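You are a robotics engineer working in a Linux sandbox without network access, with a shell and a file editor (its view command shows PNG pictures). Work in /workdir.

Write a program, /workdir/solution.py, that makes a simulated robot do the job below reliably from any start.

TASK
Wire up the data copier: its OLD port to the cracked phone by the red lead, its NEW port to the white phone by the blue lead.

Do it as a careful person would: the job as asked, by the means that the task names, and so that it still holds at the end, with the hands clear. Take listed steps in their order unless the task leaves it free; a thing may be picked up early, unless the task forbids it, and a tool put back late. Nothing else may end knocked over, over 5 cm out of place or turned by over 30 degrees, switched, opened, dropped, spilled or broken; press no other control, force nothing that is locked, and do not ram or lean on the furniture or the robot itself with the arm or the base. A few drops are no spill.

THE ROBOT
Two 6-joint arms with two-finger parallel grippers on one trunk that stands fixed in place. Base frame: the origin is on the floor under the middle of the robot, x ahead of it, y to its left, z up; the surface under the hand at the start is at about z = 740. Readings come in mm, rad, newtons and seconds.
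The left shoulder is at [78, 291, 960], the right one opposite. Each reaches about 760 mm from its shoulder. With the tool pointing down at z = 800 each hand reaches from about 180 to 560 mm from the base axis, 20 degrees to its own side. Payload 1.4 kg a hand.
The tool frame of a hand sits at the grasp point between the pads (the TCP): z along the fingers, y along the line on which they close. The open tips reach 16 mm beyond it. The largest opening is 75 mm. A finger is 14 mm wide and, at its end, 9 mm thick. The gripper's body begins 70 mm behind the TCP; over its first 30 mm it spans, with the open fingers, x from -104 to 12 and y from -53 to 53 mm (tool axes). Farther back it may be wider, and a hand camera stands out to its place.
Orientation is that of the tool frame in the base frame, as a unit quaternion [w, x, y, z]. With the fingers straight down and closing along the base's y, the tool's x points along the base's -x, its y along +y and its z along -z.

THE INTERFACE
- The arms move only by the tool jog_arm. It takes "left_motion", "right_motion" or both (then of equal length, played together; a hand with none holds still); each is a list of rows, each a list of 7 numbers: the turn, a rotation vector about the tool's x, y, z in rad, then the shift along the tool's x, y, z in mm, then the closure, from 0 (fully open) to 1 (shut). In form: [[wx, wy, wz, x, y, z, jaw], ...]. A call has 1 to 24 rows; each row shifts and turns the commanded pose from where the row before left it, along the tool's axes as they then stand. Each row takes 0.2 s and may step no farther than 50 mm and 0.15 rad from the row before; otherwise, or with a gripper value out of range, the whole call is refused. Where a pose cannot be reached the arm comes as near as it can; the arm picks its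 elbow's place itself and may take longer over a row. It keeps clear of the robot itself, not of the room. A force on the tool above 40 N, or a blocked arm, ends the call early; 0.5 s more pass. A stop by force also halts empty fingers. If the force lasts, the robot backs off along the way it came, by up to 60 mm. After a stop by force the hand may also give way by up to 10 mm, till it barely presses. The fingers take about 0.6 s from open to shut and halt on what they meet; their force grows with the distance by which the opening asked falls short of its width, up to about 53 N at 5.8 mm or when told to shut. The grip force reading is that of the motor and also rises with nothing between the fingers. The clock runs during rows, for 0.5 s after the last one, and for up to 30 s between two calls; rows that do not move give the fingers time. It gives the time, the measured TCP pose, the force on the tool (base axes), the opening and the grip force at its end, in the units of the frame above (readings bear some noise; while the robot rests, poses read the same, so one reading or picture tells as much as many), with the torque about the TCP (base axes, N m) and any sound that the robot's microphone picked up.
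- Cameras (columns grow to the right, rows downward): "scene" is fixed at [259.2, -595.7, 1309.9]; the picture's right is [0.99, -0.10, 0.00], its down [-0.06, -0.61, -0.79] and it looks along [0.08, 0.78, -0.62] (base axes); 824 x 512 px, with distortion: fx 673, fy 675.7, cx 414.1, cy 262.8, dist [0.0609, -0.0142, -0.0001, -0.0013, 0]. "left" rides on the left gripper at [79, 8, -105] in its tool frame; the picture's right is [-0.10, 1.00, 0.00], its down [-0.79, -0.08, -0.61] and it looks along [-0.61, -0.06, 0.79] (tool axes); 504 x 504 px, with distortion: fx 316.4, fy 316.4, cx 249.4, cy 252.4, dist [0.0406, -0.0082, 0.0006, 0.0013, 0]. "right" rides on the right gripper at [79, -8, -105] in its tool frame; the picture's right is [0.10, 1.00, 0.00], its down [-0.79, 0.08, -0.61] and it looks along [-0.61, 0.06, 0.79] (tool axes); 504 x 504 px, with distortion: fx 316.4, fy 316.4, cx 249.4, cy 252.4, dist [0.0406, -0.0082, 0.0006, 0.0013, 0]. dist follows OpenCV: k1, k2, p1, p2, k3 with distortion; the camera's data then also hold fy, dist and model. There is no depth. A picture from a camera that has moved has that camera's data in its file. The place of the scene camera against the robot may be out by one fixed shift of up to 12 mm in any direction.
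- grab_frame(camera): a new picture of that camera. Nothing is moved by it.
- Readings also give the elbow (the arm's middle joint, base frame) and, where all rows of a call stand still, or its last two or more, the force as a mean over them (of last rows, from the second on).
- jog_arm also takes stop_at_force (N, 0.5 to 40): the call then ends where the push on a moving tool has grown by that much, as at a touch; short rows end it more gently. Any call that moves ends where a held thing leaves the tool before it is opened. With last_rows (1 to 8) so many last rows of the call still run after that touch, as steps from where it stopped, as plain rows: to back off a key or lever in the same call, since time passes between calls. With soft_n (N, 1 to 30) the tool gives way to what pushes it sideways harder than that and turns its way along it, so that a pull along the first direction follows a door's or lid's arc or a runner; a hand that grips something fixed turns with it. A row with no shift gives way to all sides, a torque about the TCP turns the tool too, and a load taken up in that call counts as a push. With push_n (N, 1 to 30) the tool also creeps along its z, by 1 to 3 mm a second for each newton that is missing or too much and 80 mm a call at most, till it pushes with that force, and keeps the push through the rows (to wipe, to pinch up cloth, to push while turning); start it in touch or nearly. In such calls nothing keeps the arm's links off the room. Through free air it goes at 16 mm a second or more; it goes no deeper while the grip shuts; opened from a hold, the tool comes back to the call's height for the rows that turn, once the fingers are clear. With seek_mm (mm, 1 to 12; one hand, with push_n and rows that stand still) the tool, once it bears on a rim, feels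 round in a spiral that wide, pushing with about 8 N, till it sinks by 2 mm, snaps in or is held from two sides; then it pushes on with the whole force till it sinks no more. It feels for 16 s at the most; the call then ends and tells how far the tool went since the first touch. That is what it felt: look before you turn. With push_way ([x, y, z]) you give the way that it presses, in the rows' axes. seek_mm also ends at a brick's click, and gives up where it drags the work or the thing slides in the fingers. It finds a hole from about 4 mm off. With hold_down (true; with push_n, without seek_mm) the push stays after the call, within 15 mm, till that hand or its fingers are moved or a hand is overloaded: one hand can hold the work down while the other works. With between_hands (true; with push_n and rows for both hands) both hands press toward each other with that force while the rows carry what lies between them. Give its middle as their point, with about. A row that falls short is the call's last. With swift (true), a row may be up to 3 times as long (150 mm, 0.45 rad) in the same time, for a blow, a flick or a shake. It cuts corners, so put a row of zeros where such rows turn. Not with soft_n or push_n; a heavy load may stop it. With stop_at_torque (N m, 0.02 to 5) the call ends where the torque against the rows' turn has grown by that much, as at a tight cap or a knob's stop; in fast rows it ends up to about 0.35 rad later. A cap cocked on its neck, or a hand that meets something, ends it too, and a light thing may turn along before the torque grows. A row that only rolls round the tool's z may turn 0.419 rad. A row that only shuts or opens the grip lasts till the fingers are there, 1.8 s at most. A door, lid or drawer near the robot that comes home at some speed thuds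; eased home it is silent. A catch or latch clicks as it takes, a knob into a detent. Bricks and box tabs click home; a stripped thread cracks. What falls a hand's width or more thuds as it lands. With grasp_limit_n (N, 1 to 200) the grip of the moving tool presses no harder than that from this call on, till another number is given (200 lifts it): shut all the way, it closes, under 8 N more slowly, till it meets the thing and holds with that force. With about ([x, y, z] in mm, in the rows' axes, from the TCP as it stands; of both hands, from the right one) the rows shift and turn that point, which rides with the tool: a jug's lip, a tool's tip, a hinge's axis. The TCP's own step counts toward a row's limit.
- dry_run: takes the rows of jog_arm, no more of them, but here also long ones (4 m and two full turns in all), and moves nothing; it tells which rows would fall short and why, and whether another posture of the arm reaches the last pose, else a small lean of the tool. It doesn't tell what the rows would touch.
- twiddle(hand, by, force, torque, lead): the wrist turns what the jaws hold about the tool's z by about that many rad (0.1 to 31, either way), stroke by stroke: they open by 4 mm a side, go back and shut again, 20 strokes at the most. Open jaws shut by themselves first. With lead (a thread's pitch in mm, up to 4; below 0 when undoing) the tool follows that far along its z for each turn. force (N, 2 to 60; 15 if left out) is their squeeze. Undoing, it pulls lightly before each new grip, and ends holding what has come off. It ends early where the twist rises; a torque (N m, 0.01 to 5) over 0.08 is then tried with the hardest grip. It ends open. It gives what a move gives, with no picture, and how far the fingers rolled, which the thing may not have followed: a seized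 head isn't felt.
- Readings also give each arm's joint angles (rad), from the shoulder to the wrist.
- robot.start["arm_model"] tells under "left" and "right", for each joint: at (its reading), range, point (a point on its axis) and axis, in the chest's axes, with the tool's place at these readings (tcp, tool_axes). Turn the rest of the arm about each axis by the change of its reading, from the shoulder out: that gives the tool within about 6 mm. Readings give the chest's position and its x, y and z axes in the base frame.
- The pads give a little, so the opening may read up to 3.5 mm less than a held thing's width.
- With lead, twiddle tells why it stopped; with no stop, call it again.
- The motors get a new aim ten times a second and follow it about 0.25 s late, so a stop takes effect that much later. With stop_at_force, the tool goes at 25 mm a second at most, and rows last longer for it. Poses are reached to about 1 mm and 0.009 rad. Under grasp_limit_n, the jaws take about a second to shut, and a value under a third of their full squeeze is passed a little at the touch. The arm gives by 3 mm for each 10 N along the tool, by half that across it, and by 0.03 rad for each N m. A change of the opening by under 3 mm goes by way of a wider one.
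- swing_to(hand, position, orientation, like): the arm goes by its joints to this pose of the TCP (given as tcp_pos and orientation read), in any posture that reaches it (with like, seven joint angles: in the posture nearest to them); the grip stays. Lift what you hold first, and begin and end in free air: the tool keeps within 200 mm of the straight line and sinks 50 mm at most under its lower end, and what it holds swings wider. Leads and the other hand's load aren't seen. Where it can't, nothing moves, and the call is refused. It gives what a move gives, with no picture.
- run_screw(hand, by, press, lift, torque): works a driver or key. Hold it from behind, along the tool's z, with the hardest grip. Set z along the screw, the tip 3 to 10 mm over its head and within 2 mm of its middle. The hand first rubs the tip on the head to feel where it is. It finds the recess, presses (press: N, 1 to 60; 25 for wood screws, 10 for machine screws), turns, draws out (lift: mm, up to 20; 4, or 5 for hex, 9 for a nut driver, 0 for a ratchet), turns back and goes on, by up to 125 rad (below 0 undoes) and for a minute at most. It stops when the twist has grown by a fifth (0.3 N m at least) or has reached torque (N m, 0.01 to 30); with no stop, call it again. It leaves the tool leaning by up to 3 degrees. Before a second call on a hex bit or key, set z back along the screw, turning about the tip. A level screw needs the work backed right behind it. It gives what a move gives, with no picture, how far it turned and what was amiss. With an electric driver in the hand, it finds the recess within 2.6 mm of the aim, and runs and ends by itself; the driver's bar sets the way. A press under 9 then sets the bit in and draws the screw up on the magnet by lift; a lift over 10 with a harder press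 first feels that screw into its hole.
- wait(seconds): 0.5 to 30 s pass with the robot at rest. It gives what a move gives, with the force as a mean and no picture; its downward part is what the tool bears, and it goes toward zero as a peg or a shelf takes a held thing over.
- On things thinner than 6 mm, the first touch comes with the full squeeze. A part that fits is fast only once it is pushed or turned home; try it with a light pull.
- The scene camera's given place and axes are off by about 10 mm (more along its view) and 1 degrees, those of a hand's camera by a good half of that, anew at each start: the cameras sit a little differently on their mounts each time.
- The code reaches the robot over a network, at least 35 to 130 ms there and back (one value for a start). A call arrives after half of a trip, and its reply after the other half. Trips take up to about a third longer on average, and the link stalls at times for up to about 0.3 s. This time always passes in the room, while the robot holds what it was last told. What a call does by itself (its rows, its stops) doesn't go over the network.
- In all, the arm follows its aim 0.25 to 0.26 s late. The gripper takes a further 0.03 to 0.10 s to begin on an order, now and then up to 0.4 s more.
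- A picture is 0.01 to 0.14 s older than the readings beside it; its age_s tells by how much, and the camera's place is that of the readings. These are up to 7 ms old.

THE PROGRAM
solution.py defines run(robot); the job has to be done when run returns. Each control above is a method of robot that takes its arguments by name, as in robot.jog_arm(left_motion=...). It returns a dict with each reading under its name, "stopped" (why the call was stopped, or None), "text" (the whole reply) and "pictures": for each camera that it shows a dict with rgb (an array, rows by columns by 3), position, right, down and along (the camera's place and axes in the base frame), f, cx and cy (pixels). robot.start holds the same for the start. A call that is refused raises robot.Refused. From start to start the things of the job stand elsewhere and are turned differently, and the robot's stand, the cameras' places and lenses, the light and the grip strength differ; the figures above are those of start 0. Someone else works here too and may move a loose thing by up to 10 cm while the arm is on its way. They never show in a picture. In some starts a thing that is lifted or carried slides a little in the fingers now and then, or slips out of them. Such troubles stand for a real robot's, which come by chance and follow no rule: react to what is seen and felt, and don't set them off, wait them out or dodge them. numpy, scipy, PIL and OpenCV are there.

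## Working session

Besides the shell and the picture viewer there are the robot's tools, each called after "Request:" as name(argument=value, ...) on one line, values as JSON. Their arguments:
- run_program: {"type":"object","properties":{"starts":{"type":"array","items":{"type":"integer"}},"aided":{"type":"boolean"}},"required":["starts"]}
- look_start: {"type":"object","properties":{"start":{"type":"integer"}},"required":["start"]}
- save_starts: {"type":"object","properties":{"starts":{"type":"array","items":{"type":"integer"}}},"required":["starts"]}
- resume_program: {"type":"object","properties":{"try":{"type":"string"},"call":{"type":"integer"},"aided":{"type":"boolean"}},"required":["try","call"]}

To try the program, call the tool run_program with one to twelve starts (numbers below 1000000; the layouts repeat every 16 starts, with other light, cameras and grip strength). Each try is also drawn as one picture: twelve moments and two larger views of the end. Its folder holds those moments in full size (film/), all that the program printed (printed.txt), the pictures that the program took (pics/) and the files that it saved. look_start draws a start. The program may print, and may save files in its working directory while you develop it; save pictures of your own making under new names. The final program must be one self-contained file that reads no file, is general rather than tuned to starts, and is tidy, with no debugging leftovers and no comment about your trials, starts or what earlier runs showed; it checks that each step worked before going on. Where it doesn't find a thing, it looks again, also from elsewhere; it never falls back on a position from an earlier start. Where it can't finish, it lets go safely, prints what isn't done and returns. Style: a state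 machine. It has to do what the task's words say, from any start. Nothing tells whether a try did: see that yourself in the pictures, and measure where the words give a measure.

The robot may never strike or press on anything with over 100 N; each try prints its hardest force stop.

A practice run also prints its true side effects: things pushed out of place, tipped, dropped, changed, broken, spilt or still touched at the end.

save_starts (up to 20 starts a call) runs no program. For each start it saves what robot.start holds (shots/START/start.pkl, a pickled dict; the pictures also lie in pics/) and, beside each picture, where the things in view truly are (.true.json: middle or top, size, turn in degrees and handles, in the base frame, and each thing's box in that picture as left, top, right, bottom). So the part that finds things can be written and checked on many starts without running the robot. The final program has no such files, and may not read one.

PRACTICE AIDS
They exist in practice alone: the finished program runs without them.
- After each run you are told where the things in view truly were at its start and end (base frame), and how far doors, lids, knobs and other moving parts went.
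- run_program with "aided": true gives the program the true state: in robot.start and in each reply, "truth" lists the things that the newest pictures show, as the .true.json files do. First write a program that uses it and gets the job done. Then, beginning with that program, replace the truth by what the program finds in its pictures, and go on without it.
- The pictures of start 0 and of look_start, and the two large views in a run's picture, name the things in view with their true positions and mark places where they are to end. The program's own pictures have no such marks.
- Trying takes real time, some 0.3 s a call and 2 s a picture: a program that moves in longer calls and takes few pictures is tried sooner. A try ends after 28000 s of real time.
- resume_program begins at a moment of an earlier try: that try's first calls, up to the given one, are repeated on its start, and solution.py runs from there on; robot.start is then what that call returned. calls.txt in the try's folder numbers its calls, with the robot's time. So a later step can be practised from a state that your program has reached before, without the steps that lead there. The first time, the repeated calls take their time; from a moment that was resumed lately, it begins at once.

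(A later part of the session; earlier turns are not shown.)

```bash
cd /workdir && cat plan.py
```

```text
from sight import *
from functools import lru_cache
from itertools import chain, islice, product

TILTS = (28, 34, 40, 22, 46, 15, 8, 4, 0, -8, -15, -22)  # of the fingers toward the plug's tip, the best first
REST = {'left': np.array([0.1, 0.0, 1.8, 1.3, 1.57, 0.0]), 'right': np.array([-1.4, 0.0, 1.7, 1.3, 1.57, 0.0])}
# A finger's outline (x, z, thickness) as it meets things, which is bulkier than it looks.
FINGER_STEPS = [(7, -58, 25), (7, -12.5, 10), (7, 17, 9), (-7, 17, 9), (-7, 5.3, 10), (-31.3, 5.3, 10), (-31.3, -12.5, 16),
                (-49.5, -12.5, 16), (-49.5, -32, 25), (-104, -32, 25), (-104, -58, 25)]
# The wall beside the devices and the neighbouring work behind them, in the copier's frame.
OUT_OF_BOUNDS = [((-600, 430, 0), (600, 600, 900)), ((270, -800, 0), (600, -350, 270))]
APPROACH = ((-10, 0, 18), (-8, 0, 7), (-6, 0, 1), (-4, 0, 0))  # places of the tip before its port
LEAD_WIDTH = 170.0  # between a lead's plugs when it lies at ease
LEAD_TRAIL = 285.0  # between them when one begins to trail after the other
LEAD_SPAN = {SMALL: 298.0, WIDE: 356.0}  # between them when one of this kind is dragged along
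TURNS = (0, -15, 15, -27, 27)  # degrees by which the open fingers may stand askew to a plug
Grip = namedtuple('Grip', 'side tool opening')  # the arm, the tool's pose in the plug's frame, the fingers' gap beforehand
Tow = namedtuple('Tow', 'goal arrival')  # the poses to which the held plug is taken and the other end is drawn


def leaning(position, yaw, tilt):
    """A tool pose with the fingers pointing down, leaning by tilt toward the direction yaw."""
    return frame(position, rotation((0, 0, yaw)) @ rotation((0, -tilt, 0)) @ np.diag([-1.0, 1, -1]))


OVERVIEW = leaning((310, -190, 960), -72 * DEGREE, -6 * DEGREE)  # from here the right camera sees the plate's edge and the table


def laid_flat(pose, kind):
    """The pose in which a plug would lie on the table under this one."""
    return level(*pose[:2, 3], TABLE_Z + kind.height / 2, yaw_of(pose))


def on_table(pose):
    return pose[2, 3] < TABLE_Z + 20


def grips(kind):
    """Ways to hold a plug by its sides with the fingertips level with its underside, the best first."""
    for tilt, side in product(np.array(TILTS) * DEGREE, SIDES):
        sine, cosine = np.sin(tilt), np.cos(tilt)
        height = 17 * cosine + 7 * abs(sine) - kind.height / 2
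        yield Grip(side, leaning((-kind.grip - 16 * sine, 0, height), 0, tilt), kind.width + 19)


def varied(kind, ways, turns):
    """These grips turned round the plug, which the closing fingers will swing into line, and then with less opening."""
    ways, turns = list(ways), np.array(turns) * DEGREE
    swings = [level(kind.creep * abs(np.sin(turn)) - kind.grip, 0, 0, turn) @ frame((kind.grip, 0, 0)) for turn in turns]
    return ([grip._replace(tool=swing @ grip.tool) for swing, grip in product(swings, ways)]
            + [grip._replace(opening=kind.width + 11) for grip in ways])


@lru_cache(maxsize=None)
def hand_balls(side, opening):
    """Balls (x, y, z, radius) in the tool frame that cover the fingers, and others for the rest of the hand."""
    def line(first, last, count, radius):
        return np.c_[np.linspace(first, last, count), np.full(count, radius)]
    fingers = []
    for way, outer in product((1, -1), (0, 1)):
        corners = [(x, way * (opening / 2 + outer * thickness), z) for x, z, thickness in FINGER_STEPS]
        fingers += [line(a, b, 10, 0) for a, b in zip(corners, corners[1:])]
    body = [line((-90, y, z), (0, y, z), 7, 12) for y in (-45, 45) for z in (-75, -90)]
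    body += [line((-44, 0, -100), (-44, 0, -175), 5, 34), line((0, 0, -122), (70, 0, -122), 7, 12)]
    camera = frame((86, 8.5 if side == 'left' else -8.5, -114.5), rotation((0, -38 * DEGREE, 0)))
    body += [line(*apply(camera, [(x, -11, z), (x, 11, z)]), 4, 1) for x, z in product((-11, 0, 11), repeat=2)]
    return np.vstack(fingers), np.vstack(body)


def obstacles(world, side, ignored=None):
    """Boxes (pose, lowest corner, highest corner) of which this arm must keep clear; the first two are the robot's.

    The last ones are the plugs that are home and the loop of a lead that has both its ends in.
    """
    other = SIDES[side == 'left']
    boxes = [(world.poses['plate'], (-170, -430, -900), (163, 425, -101)), (world.poses['plate'], (-60, -360, -101), (115, 360, 60)),
             (world.tool(other, REST[other]), (-120, -80, -300), (115, 80, 35))]
    if 'copier' in world.poses:
        boxes += [(world.poses['copier'], low, high) for low, high in [((0, -65, 0), (89, 65, 60)), *OUT_OF_BOUNDS]]
    for name in DEVICES[1:]:
        if name in world.poses:
            boxes += [(world.poses[name], (0, -38, 0), (156, 38, 40.7)), (world.poses[name], (66, -46, 0), (105, 46, 38))]
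    for name in sorted(world.seated - {ignored}):
        boxes.append((world.poses[name], (-(world.stiff or 85), -9, -8), (0, 9, 5)))
        if not world.stiff and PLUGS[name].kind is WIDE and PLUGS[name].partner in world.seated - {ignored}:
            half = offset(world.poses[name], world.poses[PLUGS[name].partner])[1] / 2
            boxes += [(world.poses[name] @ level(-66, half, 0, yaw), (0, -22, -40), (abs(half) + 6, 22, 12 * np.cos(yaw)))
                      for yaw in np.arange(90, 271, 30) * DEGREE]
    return boxes


def clearance(boxes, balls):
    gaps = []
    for pose, low, high in boxes:
        local = apply(inverse(pose), balls[:, :3])
        beyond = np.maximum(low - local, local - high)
        gaps.append((np.linalg.norm(beyond.clip(0), axis=1) + beyond.max(1).clip(max=0) - balls[:, 3]).min())
    return min(gaps)


def placed(tool, balls):
    return np.c_[apply(tool, balls[:, :3]), balls[:, 3]]


def hand_clearance(boxes, side, tool, opening):
    """The least gap between the hand and the boxes or the table; the fingertips may touch the table."""
    fingers, body = (placed(tool, balls) for balls in hand_balls(side, round(opening)))
    above = min((body[:, 2] - body[:, 3]).min() - TABLE_Z - 8, fingers[:, 2].min() - TABLE_Z + 8)
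    return min(above, clearance(boxes, np.vstack([fingers, body])))


def arm_clearance(world, boxes, side, joints):
    """The least gap between forearm or wrist and the boxes, and between the hand and the robot itself.

    The robot guards its own body by the joints' readings, so the hand must be clear of the plate by these too.
    """
    guard = clearance(boxes[:2], placed(world.chains[side].pose(joints), hand_balls(side, 75)[1])) - 3
    tool, links, _ = world.chains[side].walk(joints + world.joint_errors[side])
    own = np.linalg.norm(np.linspace(links[1], links[2], 8) - apply(tool, (86, 0, -114)), axis=1).min() - 65
    middles = apply(world.stand(side), np.vstack([np.linspace(links[2], links[3], 6), links[4]]))
    return min(guard, own, clearance(boxes, np.c_[middles, np.full(len(middles), 45)]))


def reachable(world, side, tools, opening, ignored=None, gap=1.0, spare=0.1):
    """Whether the arm can take all these tool poses, clear of everything and with some joint travel to spare.

    A nearly straight elbow counts as lack of travel, since the arm can then neither reach on nor measure well.
    """
    boxes, (low, high) = obstacles(world, side, ignored), world.chains[side].limits.T
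    if any(hand_clearance(boxes, side, tool, opening) < gap for tool in tools):
        return False
    for tool in tools:
        joints, miss = world.joints_for(side, tool)
        if miss > 0.5 or min((joints - low).min(), (high - joints).min(), (joints[2] - 0.2) / 3) < spare:
            return False
        if arm_clearance(world, boxes, side, joints) < min(gap, 6):
            return False
    return True


def can_grasp(world, name, pose, grip, gap=4.0):
    """Whether a plug at this pose can be taken, or let go, with this grip, and the plate does not hide it."""
    tool = pose @ grip.tool
    sight = np.linspace((tool @ world.poses[grip.side, 'mount'])[:3, 3], apply(pose, (-30, 0, 0)), 30)
    if clearance(obstacles(world, grip.side)[:1], np.c_[sight, np.zeros(30)]) < 0:
        return False
    return reachable(world, grip.side, [tool, raised(tool, 25), raised(tool, 55)], grip.opening, name, gap)


def port_pose(world, name, grip, place, lean=(0, 0, 0)):
    """The tool pose that brings the tip to this place against the port's mouth, turned about the tip by lean."""
    return world.port(name) @ frame(place, rotation(lean)) @ frame((-PLUGS[name].kind.shell_length, 0, 0)) @ grip.tool


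def can_insert(world, name, grip, gap=0.0, spare=0.1):
    """Whether a plug held with this grip can be pushed home and let go."""
    home, way = world.port(name) @ grip.tool, [port_pose(world, name, grip, place) for place in APPROACH]
    return reachable(world, grip.side, [home, *way, raised(home, 40)], 28, name, gap, spare)


def direct_grips(world, name):
    """The grips with which this plug can be pushed home: first those with room to spare, then the tight ones."""
    ranked = []
    for grip in grips(PLUGS[name].kind):
        if can_insert(world, name, grip, -1.0):
            faults = [not can_insert(world, name, grip, gap, spare) for gap, spare in ((1, 0.1), (2.5, 0.1), (-1, 0.2))]
            ranked.append((sum(faults), grip))
    least = min((faults for faults, _ in ranked), default=0)
    return [grip for faults, grip in sorted(ranked, key=lambda entry: entry[0]) if faults <= least + 1]


def table_places(world, name):
    """Free places on the table in front of the devices, those in line with this plug's port first.

    Places come last that would shove the lead's other end, and those that would pull at it are left out.
    """
    others = {other: apply(world.poses[other], (-15, 0, 0)) for other in PLUGS if other != name and other in world.poses}
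    ranked = []
    for turn, x, y in product((0, -25, 25, -45, 45), (-60, -95, -130, -160, -185), range(-160, 200, 40)):
        place = laid_flat(world.port(name) @ level(x, y, 0, turn * DEGREE), PLUGS[name].kind)
        gaps = {other: np.linalg.norm((apply(place, (-15, 0, 0)) - spot)[:2]) for other, spot in others.items()}
        span = gaps.get(PLUGS[name].partner, LEAD_WIDTH)
        if min(gaps.values(), default=100) > 60 and span < LEAD_SPAN[SMALL]:
            ranked.append((np.linalg.norm((x, y, 2 * turn)) + 4 * max(0, 0.8 * LEAD_WIDTH - span), place))
    return [place for _, place in sorted(ranked, key=lambda entry: entry[0])]


def waiting_places(world, name):
    """Places where a plug can wait while the other end of its lead goes in, the best first.

    It should neither shove that end nor, as it trails after it to its port, come up against the other lead.
    """
    partner, loops = PLUGS[name].partner, obstacles(at_turn_of(world, name), world.side)
    port = world.port(partner)

    def cost(place):
        away = apart(place, port)
        trailed = port[:3, 3] + (place[:3, 3] - port[:3, 3]) * min(1, LEAD_TRAIL / away)
        gap = clearance(loops[3:], np.array([[*trailed[:2], place[2, 3], 0]]))
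        return max(0, 45 - gap) + max(0, 0.9 * LEAD_WIDTH - apart(place, world.poses[partner])) + 0.05 * away
    return sorted(table_places(world, name), key=cost)


def at_turn_of(world, name):
    """The world as it will be when this plug's turn comes: for a blue one, with the red lead in."""
    twin, before = world.copy(), [other for other, plug in PLUGS.items() if plug.colour == RED != PLUGS[name].colour]
    twin.seated = world.seated.union(before)
    twin.poses.update({other: world.port(other) for other in before})
    return twin


def handy_places(world, name, places):
    """Those of these places from which the plug, at its turn, can be taken straight to its port."""
    world = at_turn_of(world, name)
    direct = direct_grips(world, name)
    for place in places:
        shifted = [place @ frame(step) for step in ((-10, 8, 0), (-10, -8, 0), (10, 0, 0))]
        if any(all(can_grasp(world, name, pose, grip) for pose in shifted) for grip in direct):
            yield place


def by_blame(ways, faults):
    """These grips, with those last that are among the faults, the grips with which something has gone wrong."""
    return sorted(ways, key=lambda grip: sum(grip.side == fault.side and np.allclose(grip.tool, fault.tool) for fault in faults))


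def port_grips(world, name, faults):
    """The grips for a plug where it is that also serve for its port."""
    kind, pose, direct = PLUGS[name].kind, world.poses[name], direct_grips(world, name)
    if not on_table(pose):
        return by_blame([grip._replace(opening=kind.width + 14) for grip in direct], faults)
    return (grip for grip in by_blame(varied(kind, direct, TURNS), faults) if can_grasp(world, name, pose, grip))


def useful_grips(world, name, faults):
    """The grips for a plug where it is: first those that serve for its port, then those that can move it."""
    yield from port_grips(world, name, faults)
    kind, places = PLUGS[name].kind, None
    for grip in by_blame(varied(kind, grips(kind), (*TURNS, 180, 155, 205)), faults):
        if can_grasp(world, name, world.poses[name], grip, 2.5):
            places = list(islice(handy_places(world, name, table_places(world, name)), 16)) if places is None else places
            if any(can_grasp(world, name, place, grip, 6) for place in places):
                yield grip


def softened(world, stiff):
    """The world with the cords of the plugs that are home in the way only for so many mm from their shoulders."""
    twin = world.copy()
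    twin.stiff = stiff
    return twin


def brushing_grips(world, name, faults):
    """The grips for a plug just outside the other lead's loop, if the fingers may brush that soft cord aside."""
    tail = np.array([[*apply(world.poses[name], (-PLUGS[name].kind.length, 0, 0)), 0]])
    outside = clearance(obstacles(world, world.side)[3:], tail) > 0
    return useful_grips(softened(world, 85), name, faults) if outside else []


def bold_grips(world, name, faults):
    """The last resort: grips that keep clear of the plugs that are home, but not of their cords."""
    return useful_grips(softened(world, 40), name, faults)


def cramped(world, name, pose):
    """Whether a plug at this pose lies too near the arms' plate for an easy grip."""
    return apply(inverse(world.poses['plate']) @ pose, (-PLUGS[name].kind.grip, 0, 0))[0] < 225


def tow_ways(world, stranded):
    """Ways to draw a plug by its lead into the middle of where it can be taken to its port, the surest first."""
    copier, kind, lies = world.poses['copier'], PLUGS[stranded].kind, world.poses[stranded][:3, 3]
    direct, ways = varied(kind, direct_grips(world, stranded)[:4], (0, -20, 20)), []
    places = [laid_flat(copier @ frame((x, y, 0)), kind) for x, y in product(range(-170, -20, 20), range(-240, 260, 20))]
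    handy = [np.linalg.norm(place[:3, 3] - lies) < 280 and any(can_grasp(world, stranded, place, grip) for grip in direct) for place in places]
    sureness = cv2.blur(np.reshape(handy, (8, -1)).astype(float), (3, 3), borderType=cv2.BORDER_CONSTANT).ravel() * handy
    for place, sure in zip(places, sureness):
        drawn = np.linalg.norm(place[:3, 3] - lies)
        if sure > 0.3 and drawn > 70:
            cord = np.linspace(place[:3, 3], place[:3, 3] + (place[:3, 3] - lies) * LEAD_SPAN[kind] / drawn, 12)
            x, y, _ = apply(inverse(copier), cord).T
            if np.ptp(x) < 0.8 * np.ptp(y) and x[-1] > -200 and abs(y[-1]) < 350 and not ((x > -12) & (np.abs(y) < 80)).any():
                yaws = yaw_of(copier) + np.sign(y[-1] - y[0]) * np.array([45, 20, 70, 0]) * DEGREE
                ways += [(drawn / 1000 - sure, Tow(level(*cord[-1, :2], TABLE_Z + 75, yaw), place)) for yaw in yaws]
    return [tow for _, tow in sorted(ways, key=lambda way: way[0])]


def plan_tow(world, name, ways, must_rest):
    """One of these grips and a tow by which this plug draws out its lead's other end.

    With must_rest, the grip must also let the plug be laid down afterwards, well apart from that end.
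    """
    rests = {}
    for tow, (index, grip) in product(tow_ways(world, PLUGS[name].partner) if ways else [], enumerate(ways)):
        if reachable(world, grip.side, [tow.goal @ grip.tool], 20, gap=10):
            if must_rest and index not in rests:
                rests[index] = [place for place in table_places(world, name) if can_grasp(world, name, place, grip)]
            if not must_rest or any(apart(place, tow.arrival) > LEAD_WIDTH for place in rests[index]):
                return grip, tow
    return None, None


def plan_take(world, name, unseen, faults):
    """The next thing to do for this plug: which end of its lead to take, how, and whether that is to tow the other."""
    partner = PLUGS[name].partner
    loose = partner not in world.seated
    if loose:
        tries = [(name, useful_grips, False), (partner, useful_grips, True)]
        if cramped(world, name, world.poses[name]):
            tries.reverse()
        if partner in unseen or not any(chain(useful_grips(world, partner, faults), brushing_grips(world, partner, faults))):
            tries.insert(0, (name, port_grips, True))
        tries.append((partner, useful_grips, False))
    else:
        tries = [(name, useful_grips, False), (name, brushing_grips, False), (partner, port_grips, True)]
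    for end, source, towing in tries + [(name, bold_grips, False)]:
        ways = [] if end in unseen else list(islice(source(world, end, faults), 8 if towing else 1))
        grip, tow = plan_tow(world, end, ways, loose and end == partner) if towing else (next(iter(ways), None), None)
        if grip:
            return end, grip, tow
    return name, None, None


def view_poses(world, point, distance, sides):
    """Arms and tool poses, one for each heading, that show a point on the table above the fingers."""
    ahead = yaw_of(world.poses['copier']) if 'copier' in world.poses else np.arctan2(point[1], point[0])
    for side, turn in product(sides, (0, -40, 40, -75, 75)):
        in_tool = apply(world.poses[side, 'mount'], (0, -0.3 * distance, distance))
        for tilt in (15, 28, 0, 40, -12):
            tool = leaning(point, ahead + turn * DEGREE, tilt * DEGREE) @ frame(-in_tool)
            if reachable(world, side, [tool], 75, gap=15):
                yield side, tool
                break


def route(world, side, goal, opening):
    """Joint waypoints by which the arm gets to the goal's joints, over whatever stands in the way.

    A plug is carried along a straight line, so that its cord does not sweep the table.
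    """
    boxes, (low, high) = obstacles(world, side), world.chains[side].limits.T
    carrying = world.held and side == world.side

    def gap(joints):
        tool = world.tool(side, joints)
        gaps = [hand_clearance(boxes, side, tool, opening), arm_clearance(world, boxes, side, joints)]
        if carrying:
            gaps.append(clearance(boxes, np.c_[apply(tool @ world.poses[world.held], [(0, 0, 0), (6, 0, 0)]), (8, 6)]))
        return min(gaps)

    def stop_at(tool):
        return np.clip(world.joints_for(side, tool)[0], low + 0.03, high - 0.03)

    def over(joints, height, out):
        tool = world.tool(side, joints)
        return frame((out, 0, max(0, TABLE_Z + height - tool[2, 3]))) @ tool

    def margin(way):
        stops = [start] + way
        line = np.vstack([np.linspace(a, b, 12) for a, b in zip(stops, stops[1:])])
        gone = np.abs(line - start).max(1), np.abs(line - goal).max(1)
        wanted = np.minimum(10, np.minimum(gap(start) - 2 + 25 * gone[0], gap(goal) - 2 + 25 * gone[1]))
        return min(gap(joints) - least for joints, least in zip(line, wanted))

    start, tried = world.joints[side], []
    for height, out in sorted(product((62, 90, 130, 180, 240), (0, 35, 80)), key=lambda detour: detour[0] + 2 * detour[1]):
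        first, last = over(start, height, out), over(goal, height, out)
        line = [nudge(first, share * offset(first, last)) for share in np.linspace(0, 1, 5 if carrying else 2)]
        way = [stop_at(tool) for tool in (over(start, 62, 0), *line, over(goal, 62, 0))] + [goal]
        tried.append((margin(way), way))
        if tried[-1][0] >= 0:
            break
    trace.route = len(tried), round(max(m for m, _ in tried), 1)
    best, way = max(tried, key=lambda option: option[0])
    return way if best > -8 else None
```

```bash
cd /workdir && cat job.py; cat dev.py trace.py.txt fault.py
```

```text
from rig import *

ROUNDS = 7       # times that a plug may be taken up
TOUCH = 3.0      # N with which a tip feels for its port
TUG = 3.0        # N of the light pull that tries a plug
ROLL, PITCH, YAW = 2 * DEGREE * np.eye(3)
PUSHES = ((12, PITCH), (14, YAW), (14, ROLL), (16, PITCH), (18, YAW), (18, ROLL), (20, PITCH), (23, YAW), (23, PITCH))


class Job:
    """A state machine: each state is a method that gives the next state."""

    def __init__(self, robot):
        self.robot, self.world = robot, World(robot.start)
        self.hands = {side: Hand(robot, self.world, side) for side in SIDES}
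        self.name = self.grip = self.hold = self.towing = self.origin = None
        self.rounds, self.setbacks, self.faults, self.hands_seen = dict.fromkeys(PLUGS, 0), 0, [], set()

    def run(self, state):
        while state:
            try:
                trace.state(self, state)
                state = state()
            except (Setback, self.robot.Refused) as setback:
                print(f'{self.name or "survey"}: {setback}')
                trace('SETBACK', setback)
                self.setbacks += 1
                state = self.recover if self.setbacks < 10 else self.report

    # Looking

    @property
    def hand(self):
        return self.hands[self.world.side]

    def use(self, side):
        """Puts this arm to work, with the other one out of its way."""
        if side != self.world.side:
            self.hand.travel(REST[self.world.side])
            self.world.side = side

    def study(self, picture):
        """Learns from a picture of the hand at work where its camera and the devices are."""
        world = self.world
        if world.side not in self.hands_seen and not world.held and sight_hand(world, picture):
            self.hands_seen.add(world.side)
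        register(world, picture)
        if not self.surveyed():
            sight_devices(world, picture)
        return picture

    def surveyed(self):
        return all(name in self.world.poses for name in DEVICES)

    def look(self):
        side = self.world.side
        return self.study(Picture(self.robot.grab_frame(camera=side)['pictures'][side]))

    def views(self, points, distance=250, each=1):
        """Takes pictures of these points on the table, one after the other."""
        for point in points:
            sides = sorted(SIDES, key=lambda side: side != self.world.side)
            for side, tool in islice(view_poses(self.world, np.r_[point[:2], TABLE_Z], distance, sides), each):
                self.use(side)
                self.hand.jaw = 0.0
                self.hand.go(tool)
                yield self.look()

    def find(self, name):
        """Looks for a plug: where it was last seen, in its port, then all along the devices."""
        world, port = self.world, self.world.port(name)
        last = world.poses.setdefault(name, laid_flat(port @ frame((-100, 0, 0)), PLUGS[name].kind))
        places = [(x, y, 0) for x in (-110, -20, -200) for y in (0, 120, -120, 240, -240)]
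        for picture in self.views([last[:3, 3], *apply(port, places)]):
            if self.sight_in_port(picture, name) or name in sight_lying(world, picture, PLUGS[name].colour):
                return True
        return False

    def sight_in_port(self, picture, name):
        return sight_near(self.world, picture, name, self.world.port(name) @ frame((-2, 0, 0)), IN_PORT)

    def seen_home(self, picture, name):
        """Whether the picture shows this plug all the way in its port."""
        world = self.world
        if not self.sight_in_port(picture, name):
            return False
        depth, *_, yaw = offset(world.port(name), world.poses[name])
        trace('  home', name, trace.score, deg(offset(world.port(name), world.poses[name])))
        return depth > -1.4 and abs(yaw) < 2.5 * DEGREE

    # Holding

    def gripping(self):
        return bool(self.world.held) and self.hand.width > PLUGS[self.name].kind.width / 2

    def check_grip(self):
        if not self.gripping():
            raise Setback('the plug is not between the fingers')

    def watch(self, must_see=False):
        """Measures the held plug against the devices; gives the place of its tip."""
        self.check_grip()
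        world = self.world
        if not sight_held(world, self.look(), self.hold) and must_see:
            raise Setback('the plug is not seen in the fingers')
        if np.linalg.norm(offset(self.hold, world.poses[self.name]) * (1, 0, 1, 0, 30, 0)) > 2.5:
            trace('  slid', deg(offset(self.hold, world.poses[self.name])))
            self.hold = world.poses[self.name]
        trace.held(self)
        return self.tip_place()

    def feel_face(self):
        """Like watch, with the tip on the face: the touch tells how far along the line of sight the plug sits."""
        world, place = self.world, self.watch()
        sight = self.tip() - world.poses[world.side, 'mount'][:3, 3]
        deepest = 2.0 if np.abs(place[1:]).max() > 2 else 3.0
        share = (np.clip(place[0], 0.7, deepest) - place[0]) / (world.port(self.name)[:3, 0] @ world.tool()[:3, :3] @ sight)
        self.hold = world.poses[self.name] = frame(share * sight) @ world.poses[self.name]
        trace('  face', self.tip_place())
        return self.tip_place()

    def held_grip(self):
        return Grip(self.world.side, inverse(self.world.poses[self.name]), PLUGS[self.name].kind.width + 14)

    def tip(self):
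        """The tip of the held plug in the tool frame."""
        return apply(self.world.poses[self.name], (PLUGS[self.name].kind.shell_length, 0, 0))

    def tip_place(self):
        """Where the tip is against the port's mouth: how deep, how far left and how high."""
        return apply(inverse(self.world.port(self.name)) @ self.world.tool(), self.tip())

    def at_port(self):
        place = self.tip_place()
        return place[0] > -3 and np.abs(place).max() < 15

    def aim(self, place, lean=(0, 0, 0)):
        return port_pose(self.world, self.name, self.held_grip(), place, lean)

    def pressing(self, place, newtons, lean=(0, 0, 0)):
        """The command under which the tip, at this place, pushes along the port."""
        return self.hand.command_for(self.aim(place, lean), newtons * self.world.port(self.name)[:3, 0], self.tip())

    def rock(self, place, newtons, lean):
        """Pushes while rocking the plug to and fro about its tip, then eases off."""
        way = [self.pressing(place, newtons, way * lean) for way in (0, 1, 1, -1, -1, 1, 1, -1, -1, 0)]
        self.hand.play(way + [self.pressing(place, TOUCH)], 45)
        trace('  rock', newtons, lean.argmax(), np.array(place))

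    def snapped(self):
        return self.hand.heard.rfind('snap') > self.hand.heard.rfind('pop')

    def let_go(self):
        """Opens the fingers and lifts them off the plug."""
        world, hand = self.world, self.hand
        if world.held:
            pose, world.held = world.pose(self.name), None
            world.place(self.name, pose, LYING)
        hand.set_opening(max(hand.width, PLUGS[self.name].kind.width + 14))
        hand.steer(raised(world.tool(), 35), 12)

    def rank(self, name):
        """The red lead goes first, and of a lead the end with less room, since moving one end moves the other."""
        return PLUGS[name].colour != RED, self.world.port(name)[0, 3]

    def too_early(self):
        """Whether the other end of the lead at hand is to go in before this one."""
        partner = PLUGS[self.name].partner
        return partner not in self.world.seated and self.rank(partner) < self.rank(self.name) and self.rounds[partner] < ROUNDS

    def go_on(self):
        """The state in which to go on with a plug that is held in free air."""
        return self.tow if self.setbacks < 3 else self.set_down

    # States

    def begin(self):
        """Reads the start's pictures and moves the left arm aside."""
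        for self.world.side in ('right', 'left'):
            self.study(Picture(self.robot.start['pictures'][self.world.side]))
        self.use('right')
        return self.survey

    def survey(self):
        """Finds the three devices, and measures from above how near they stand to the arms' plate."""
        world = self.world
        self.use('right')
        self.hand.go(OVERVIEW)
        picture = self.look()
        sight_plate(world, picture)
        if self.surveyed():
            for colour in (RED, BLUE):
                sight_lying(world, picture, colour)
            return self.make_room
        scene = Picture(self.robot.start['pictures']['scene'])
        hints = [pose[:3, 3] for pose in copier_guesses(scene, scene.told)]
        for _ in self.views(hints + list(product((420, 560), (0, -200, 200))), 340, each=2):
            if self.surveyed():
                return self.survey
        print('The copier and the two phones were not all found.')
        return self.withdraw

    def make_room(self):
        """Takes up the wide blue plug if it lies where the red lead, once it is in, would bar the fingers."""
        world, name = self.world, 'wide blue plug'
        self.name = name
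        if self.find(name) and not any(useful_grips(at_turn_of(world, name), name, [])):
            self.grip = next(useful_grips(world, name, []), None)
            if self.grip and self.find(PLUGS[name].partner):
                trace.grip(self)
                return self.grasp
        return self.choose

    def choose(self):
        """Takes the next plug."""
        for name in sorted(PLUGS, key=self.rank):
            if name not in self.world.seated and self.rounds[name] < ROUNDS:
                self.name, self.grip, self.setbacks = name, None, 0
                self.rounds[name] += 1
                return self.locate
        return self.inspect

    def locate(self):
        """Finds the lead's loose plugs and a grip. One that is out of reach is to be drawn out by the other."""
        world = self.world
        unseen = [end for end in (PLUGS[self.name].partner, self.name) if end not in world.seated and not self.find(end)]
        self.name, self.grip, self.towing = plan_take(world, self.name, unseen, self.faults)
        world.seated.discard(self.name)
        if not self.grip:
            raise Setback('neither end of the lead can be taken')
        trace.grip(self)
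        if self.grip.side != world.side:
            self.use(self.grip.side)
            self.find(self.name)
        return self.grasp

    def grasp(self):
        """Comes down on the plug, looking again at each step, and takes it."""
        world, name, kind = self.world, self.name, PLUGS[self.name].kind
        self.use(self.grip.side)
        hand, lying = self.hand, on_table(world.poses[name])
        pose, low = laid_flat(world.poses[name], kind) if lying else world.poses[name], -1.5 * lying
        hand.jaw = 1 - self.grip.opening / 75
        hand.go(raised(pose @ self.grip.tool, 55))
        for turn, height in enumerate((30, 12, low, low, 5, low, 5, low, None)):
            picture, before = self.look(), pose
            seen = sight_near(world, picture, name, pose, LYING if lying else IN_PORT, 12)
            if not seen and name not in sight_lying(world, picture, PLUGS[name].colour):
                raise Setback('the plug is no longer where it was')
            pose = laid_flat(world.poses[name], kind) if lying else world.poses[name]
            if np.linalg.norm(offset(before, pose) * (1, 1, 0, 0, 0, 60)) > 25:
                raise Setback('the plug has been moved')
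            miss = (inverse(pose) @ world.tool() - self.grip.tool)[:3, 3]
            trace('  miss', miss, trace.fit, trace.score)
            trace.plug(world, name)
            if height is None or (np.abs(miss) < np.array([1.9, 3.5, 1.1]) * (1 + 0.2 * max(0, turn - 3))).all():
                break
            hand.steer(raised(pose @ self.grip.tool, height))
        if (np.abs(miss) > (5, 7, 3.5)).any():
            raise Setback('the hand does not get to the plug')
        hand.set_opening(0)
        self.hold, world.held = squared(kind, inverse(world.tool()) @ pose), name
        self.origin = pose if lying else None
        world.place(name, self.hold, IN_HAND)
        trace('  width', hand.width)
        self.check_grip()
        if not lying:
            return self.draw_out
        hand.steer(raised(world.tool(), 30))
        self.watch(must_see=True)
        return self.tow

    def tow(self):
        """Draws the lead's other end, if it is stranded, out to where a hand can take it."""
        tow, self.towing = self.towing, None
        if tow:
            trace('  tow to', apply(inverse(self.world.poses['copier']), [tow.goal[:3, 3], tow.arrival[:3, 3]]).ravel())
            self.hand.go(tow.goal @ self.grip.tool, 15)
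            self.world.poses[PLUGS[self.name].partner] = tow.arrival
            self.watch()
        return self.set_down if self.too_early() else self.carry

    def carry(self):
        """Brings the tip before the port in steps that shrink, so that the joints' friction is learned."""
        self.hand.heard = ''
        for place in APPROACH:
            if not can_insert(self.world, self.name, self.held_grip(), gap=-2.0, spare=0.04):
                return self.set_down
            if place == APPROACH[0]:
                self.hand.go(self.aim(place), 20)
            else:
                self.hand.steer(self.aim(place))
            self.watch()
        return self.enter

    def enter(self):
        """Slides the tip over the face, pressing lightly, till the port's mouth catches it, and rocks it in."""
        aim = np.zeros(3)
        self.hand.play([self.pressing(aim, TOUCH)], 8)
        place = self.feel_face()
        face = place[0]
        for turn in range(18):
            near = np.abs(place[1:]).max() < 2
            caught = near and place[0] > min(face + 0.6, 2.5)
            if caught and turn and (place[0] > 3.5 or self.snapped()):
                return self.seat
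            aim[1:] = 0.6 * aim[1:] - place[1:] if caught else aim[1:] - np.clip(2 * place[1:], -3, 3)
            if np.abs(place[1:]).max() > 10 or np.abs(aim).max() > 16:
                break
            if near or np.abs(aim).max() > 7:
                self.rock((place[0], *aim[1:]), 10 if caught else 7, (PITCH, YAW)[turn % 2])
            else:
                self.hand.play([self.pressing(aim, TOUCH)], 8)
            place = self.watch()
        raise Setback('the tip did not find the port')

    def seat(self):
        """Rocks the plug home, pushing harder each time, and once more after it has snapped in."""
        place = self.tip_place()
        for newtons, lean in PUSHES:
            last = self.snapped()
            self.rock((place[0] + 1, 0, 0), newtons, lean)
            place = self.watch()
            if place[0] < 3 or np.abs(place[1:]).max() > 2.5:
                raise Setback('the tip has left the port')
            if last and self.snapped():
                return self.release
        if not self.snapped() and place[0] < PLUGS[self.name].kind.shell_length - 0.8:
            raise Setback('the plug did not snap in')
        return self.release

    def release(self):
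        """Tries the plug with a light pull, lets go of it and sees that it stays."""
        world, depth = self.world, self.tip_place()[0]
        self.hand.heard = ''
        self.hand.play([self.pressing((depth, 0, 0), newtons) for newtons in (-TUG, -TUG, 0)], 15)
        if 'pop' in self.hand.heard or self.watch()[0] < depth - 2:
            raise Setback('the plug came out again')
        self.let_go()
        if self.seen_home(self.look(), self.name) or any(self.seen_home(picture, self.name) for picture in self.views([world.port(self.name)[:3, 3]], 200, 2)):
            world.poses[self.name] = world.port(self.name)
            world.seated.add(self.name)
        return self.choose

    def draw_out(self):
        """Draws the held plug back from its port."""
        for newtons in (0, 3, 6, 9, 12, 16):
            tugs = [self.pressing((-8, 0, 0), -newtons, way * YAW) for way in (1, -1, 1)]
            self.hand.play(tugs + [self.pressing((-8, 0, 0), 0)], 45)
            if self.watch()[0] < -3:
                self.hand.steer(self.aim(APPROACH[0]))
                return self.go_on()
        raise Setback('the plug does not come out')

    def set_down(self):
        """Lays the plug where a better grip can be taken, or where it waits for the lead's other end; else where it lay."""
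        world, hand, name, grip = self.world, self.hand, self.name, self.held_grip()
        places = waiting_places(world, name) if self.too_early() else table_places(world, name)
        places = [place for place in places if can_grasp(world, name, place, grip, 2)]
        place = next(chain(handy_places(world, name, places), places), self.origin)
        if place is None:
            raise Setback('there is no place to lay the plug')
        trace('  lay at', deg(offset(world.poses['copier'], place)))
        hand.go(raised(place @ grip.tool, 20), 20)
        for height in (8, 0):
            self.watch()
            hand.steer(raised(place @ self.held_grip().tool, height))
        self.let_go()
        return self.choose

    def recover(self):
        """After a setback: tries the port again, then lays the plug down; an empty hand rises and starts anew."""
        if not self.surveyed():
            return self.survey
        if self.grip and self.setbacks == 1:
            self.faults.append(self.grip)
        if self.gripping() and self.setbacks < 6:
            return self.draw_out if self.at_port() else self.go_on()
        if self.gripping() and not self.at_port():
            self.hand.steer(raised(self.world.tool(), TABLE_Z + 5 - self.world.pose(self.name)[2, 3]))
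        if self.name:
            self.let_go()
        return self.choose

    def inspect(self):
        """Looks once more at each plug that was pushed home, and takes up again any that is not."""
        world, sure = self.world, set()
        for name in PLUGS:
            for picture in self.views([world.port(name)[:3, 3]] if name in world.seated - sure else [], 200, 3):
                if self.seen_home(picture, name):
                    sure.add(name)
                    break
        undone, world.seated = world.seated - sure, sure
        return self.choose if undone else self.withdraw

    def withdraw(self):
        """Takes the hands clear, back to where they began."""
        self.use('right')
        for side in ('right', 'left'):
            self.hands[side].jaw = 0.0
            self.hands[side].travel(self.world.chains[side].zero)
        return self.report

    def report(self):
        for name, plug in PLUGS.items():
            if name not in self.world.seated:
                print(f'Not done: the {name} is not in the {plug.device}.')
        if len(self.world.seated) == len(PLUGS):
            print('All four plugs are home.')


def squared(kind, hold):
    """A plug's pose in the tool frame once the fingers have centred it and turned it parallel to them."""
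    across = np.array([0, np.sign(hold[1, 1]), 0])
    along = np.cross(across, hold[:3, 2])
    along /= np.linalg.norm(along)
    shoulder = apply(hold, (-kind.grip, 0, 0)) * (1, 0, 1) + (kind.grip + kind.creep * abs(hold[1, 0])) * along
    return frame(shoulder, np.c_[along, across, np.cross(along, across)])


def run(robot):
    job = Job(robot)
    job.run(job.begin)
class Spy:
    def __init__(s,robot):
        s.r=robot;s.start=robot.start;s.Refused=robot.Refused;s.log=[('start',robot.start)];s.n=0;s.truth={};s.last=robot.start
    def __getattr__(s,name):
        def call(**k):
            r=getattr(s.r,name)(**k);r['args']=k;s.log.append((name,r));s.n+=bool(r.get('pictures'))
            for t in r.get('truth',[]):s.truth[t['name']]=t
            if 'left_width' in r:s.last=r
            if r.get('stopped') or r.get('heard'):trace('  !!',(r.get('stopped') or '').replace('stopped in ','').replace('the commanded pose is now the measured one',''),r.get('heard') or '')
            for l in r['text'].split('\n'):
                if 'out of reach' in l:trace('  !!',l[:200])
            return r
        return call
plain_run=run
def thaw(robot,run,call):
    """The job as it stood at that call of an earlier run."""
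    import glob
    return thaw2(pickle.load(open(f'/workdir/runs/{run}/states.pkl','rb'))[call],robot)
def thaw2(st,robot=None):
    j=Job.__new__(Job);vars(j).update(st['job']);j.robot=robot;j.world=w=World.__new__(World);vars(w).update(st['world'])
    w.chains={}
    for k,v in st['chains'].items():w.chains[k]=Chain.__new__(Chain);vars(w.chains[k]).update(v)
    j.hands={}
    for k,v in st['hands'].items():j.hands[k]=Hand(robot,w,k);vars(j.hands[k]).update(v)
    j.grip=j.grip and Grip(*(j.grip+(36,))[:3]);j.towing=getattr(j,'towing',None) and Tow(*j.towing);j.faults=[Grip(*(g+(36,))[:3]) for g in getattr(j,'faults',[])]
    return j,st['state']
def run(robot):
    trace.spy=Spy(robot);trace.out=open('dev.txt','w')
    try: plain_run(trace.spy)
    finally: pickle.dump(trace.spy.log,open('log.pkl','wb'));pickle.dump(trace.states,open('states.pkl','wb'));trace('END t',trace.spy.last['t'],'cpu',time.process_time());trace.out.close()
import pickle, time, numpy as np
np.set_printoptions(precision=1,suppress=True,linewidth=200)
def deg(v): return np.asarray(v)*[1,1,1,57.3,57.3,57.3]
class Trace:
    spy=None;fit=None;score=None;route=None;out=None
    def __call__(s,*a):
        if s.spy: print(f'c{len(s.spy.log)-1} p{s.spy.n}',*[round(x,2) if isinstance(x,float) else x for x in a],file=s.out,flush=True)
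        else: print(*a)
    states={}
    def state(s,j,state):
        import copy
        s('STATE',state.__name__,j.name);s.current=state.__name__
        if not s.spy:return
        job={k:v for k,v in vars(j).items() if k not in('robot','world','hands')};job['grip']=j.grip and tuple(j.grip);job['towing']=j.towing and tuple(j.towing);job['faults']=[tuple(g) for g in j.faults]
        s.states[len(s.spy.log)-1]=copy.deepcopy(dict(state=state.__name__,job=job,world={k:v for k,v in vars(j.world).items() if k!='chains'},chains={k:vars(c) for k,c in j.world.chains.items()},hands={k:{a:b for a,b in vars(h).items() if a not in('robot','world','chain')} for k,h in j.hands.items()}))
    def truth(s,name):
        t=s.spy and s.spy.truth.get(name);return t and(*t['centre'],(t.get('yaw',0)+270)%360-180,t.get('tilt'))
    def plug(s,w,name):
        k=PLUGS[name].kind;P=w.pose(name)
        s('   ',name,apply(P,((k.shell_length-k.length-8)/2,0,0)),Rot.from_matrix(P[:3,:3]).as_euler('ZYX',degrees=True),s.truth(name) or '')
    def grip(s,j):
        T=j.grip.tool;s('  grip',j.name,j.grip.side,'tilt',round(np.degrees(np.arcsin(-T[2,0]))),'turn',round(np.degrees(np.arctan2(-T[0,1],T[1,1]))),'open',j.grip.opening,'tow',bool(j.towing),apply(inverse(j.world.poses['copier']),[j.world.poses[n][:3,3] for n in (j.name,PLUGS[j.name].partner) if n in j.world.poses])[:,:2].ravel().round())
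    def held(s,j):
        w=j.world;H=w.poses[j.name];r=s.spy.last
        s('   tip',deg(offset(w.port(j.name),w.tool()@H@frame((PLUGS[j.name].kind.shell_length,0,0)))),'H',H[[0,2],3],round(np.degrees(np.arctan2(H[2,0],-H[0,0])),1),s.fit[2],s.score,'F',(np.array(r[w.side+'_contact_force'])@w.poses['copier'][:3,:3]).round(),(s.truth(j.name) or [''])[-1])
trace=Trace()
# dev only: drops and slides the held plug on purpose, to exercise the recovery
import zlib
class Faulty:
    def __init__(s,robot):
        s.r=robot;s.start=robot.start;s.Refused=robot.Refused;s.rng=np.random.default_rng(zlib.crc32(str(robot.start['left_tcp_pos']).encode()));s.drops=0;s.slides=0
    def __getattr__(s,n):return getattr(s.r,n)
    def jog_arm(s,**k):
        (key,rows),=k.items()
        if len(rows)>=7 and all(r[6]==1 for r in rows) and np.linalg.norm(np.array(rows)[:,3:6],axis=1).sum()>90 and trace.current in('carry','tow','set_down'):
            u=s.rng.random();cut=int(s.rng.integers(2,len(rows)))
            if u<.4 and s.drops<3:
                s.drops+=1;trace('  FAULT drop',cut,len(rows))
                r=s.r.jog_arm(**{key:rows[:cut]+[[0]*6+[.3]]*3+[[0]*6+[1]]*3});r['stopped']='injected';return r
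            if u<.65:
                trace('  FAULT slide');s.r.jog_arm(**k,grasp_limit_n=1);return s.r.jog_arm(**{key:[[0]*6+[1]]*2},grasp_limit_n=200)
        return s.r.jog_arm(**k)
_run=run
def run(robot):
    _run(robot.__class__.__name__=='Spy' and Faulty(robot) or robot)
```

```bash
cd /workdir && mkdir -p old/v8 && cp geom.py arm.py models.py vis.py world.py sight.py plan.py rig.py job.py old/v8/ && awk 'length>120 && !/trace/ {print FILENAME":"FNR": "$0}' geom.py arm.py models.py vis.py world.py sight.py plan.py rig.py job.py
```

```text
sight.py:21:             cv2.fillConvexPoly(mask, cv2.convexHull((picture.project(corners) * 8).round().astype(np.int32)), 1, shift=3)
sight.py:33:         red, blue = (cv2.blur(cv2.remap(picture.masks[colour].astype(np.float32), pixels, None, cv2.INTER_LINEAR), (13, 7))
sight.py:74:         score, twin = best_guess(world, picture, 'copier', guesses, spread((30, 30, 0.01), (0.01, 0.01, 6)), 10, (8, 6, 4, 3, 2, 2))
sight.py:158:         body, shell, tail = (silhouette(picture, inverse(camera) @ pose, part) for part in (solids[:1], solids[1:2], solids[2:]))
sight.py:159:         cover = [np.count_nonzero(mask & part) / (np.count_nonzero(part) + 3) for part in (body, tail & ~body, shell & ~body)]
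sight.py:166:     corners = apply(inverse(world.camera()) @ world.pose(name), np.vstack([solid.vertices for solid in SOLIDS[name][:3]]))
sight.py:180:         tried = [(*best_guess(bare, picture, name, lying_guesses(bare, picture, name, mask, pixel), LYING), name) for name in loose]
plan.py:8: FINGER_STEPS = [(7, -58, 25), (7, -12.5, 10), (7, 17, 9), (-7, 17, 9), (-7, 5.3, 10), (-31.3, 5.3, 10), (-31.3, -12.5, 16),
plan.py:17: Grip = namedtuple('Grip', 'side tool opening')  # the arm, the tool's pose in the plug's frame, the fingers' gap beforehand
plan.py:26: OVERVIEW = leaning((310, -190, 960), -72 * DEGREE, -6 * DEGREE)  # from here the right camera sees the plate's edge and the table
plan.py:49:     swings = [level(kind.creep * abs(np.sin(turn)) - kind.grip, 0, 0, turn) @ frame((kind.grip, 0, 0)) for turn in turns]
plan.py:76:     boxes = [(world.poses['plate'], (-170, -430, -900), (163, 425, -101)), (world.poses['plate'], (-60, -360, -101), (115, 360, 60)),
plan.py:82:             boxes += [(world.poses[name], (0, -38, 0), (156, 38, 40.7)), (world.poses[name], (66, -46, 0), (105, 46, 38))]
plan.py:87:             boxes += [(world.poses[name] @ level(-66, half, 0, yaw), (0, -22, -40), (abs(half) + 6, 22, 12 * np.cos(yaw)))
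plan.py:177:     others = {other: apply(world.poses[other], (-15, 0, 0)) for other in PLUGS if other != name and other in world.poses}
plan.py:224:     return sorted(ways, key=lambda grip: sum(grip.side == fault.side and np.allclose(grip.tool, fault.tool) for fault in faults))
plan.py:241:             places = list(islice(handy_places(world, name, table_places(world, name)), 16)) if places is None else places
plan.py:274:     places = [laid_flat(copier @ frame((x, y, 0)), kind) for x, y in product(range(-170, -20, 20), range(-240, 260, 20))]
plan.py:275:     handy = [np.linalg.norm(place[:3, 3] - lies) < 280 and any(can_grasp(world, stranded, place, grip) for grip in direct) for place in places]
plan.py:276:     sureness = cv2.blur(np.reshape(handy, (8, -1)).astype(float), (3, 3), borderType=cv2.BORDER_CONSTANT).ravel() * handy
plan.py:282:             if np.ptp(x) < 0.8 * np.ptp(y) and x[-1] > -200 and abs(y[-1]) < 350 and not ((x > -12) & (np.abs(y) < 80)).any():
plan.py:311:         if partner in unseen or not any(chain(useful_grips(world, partner, faults), brushing_grips(world, partner, faults))):
plan.py:366:     for height, out in sorted(product((62, 90, 130, 180, 240), (0, 35, 80)), key=lambda detour: detour[0] + 2 * detour[1]):
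rig.py:32:             rows = 8 * max(np.linalg.norm(steps[:, :3], axis=1).max() / pace, np.linalg.norm(steps[:, 3:], axis=1).max() / 0.13)
job.py:117:         share = (np.clip(place[0], 0.7, deepest) - place[0]) / (world.port(self.name)[:3, 0] @ world.tool()[:3, :3] @ sight)
job.py:169:         return partner not in self.world.seated and self.rank(partner) < self.rank(self.name) and self.rounds[partner] < ROUNDS
job.py:226:         unseen = [end for end in (PLUGS[self.name].partner, self.name) if end not in world.seated and not self.find(end)]
job.py:340:         if self.seen_home(self.look(), self.name) or any(self.seen_home(picture, self.name) for picture in self.views([world.port(self.name)[:3, 3]], 200, 2)):
job.py:356:         """Lays the plug where a better grip can be taken, or where it waits for the lead's other end; else where it lay."""
```

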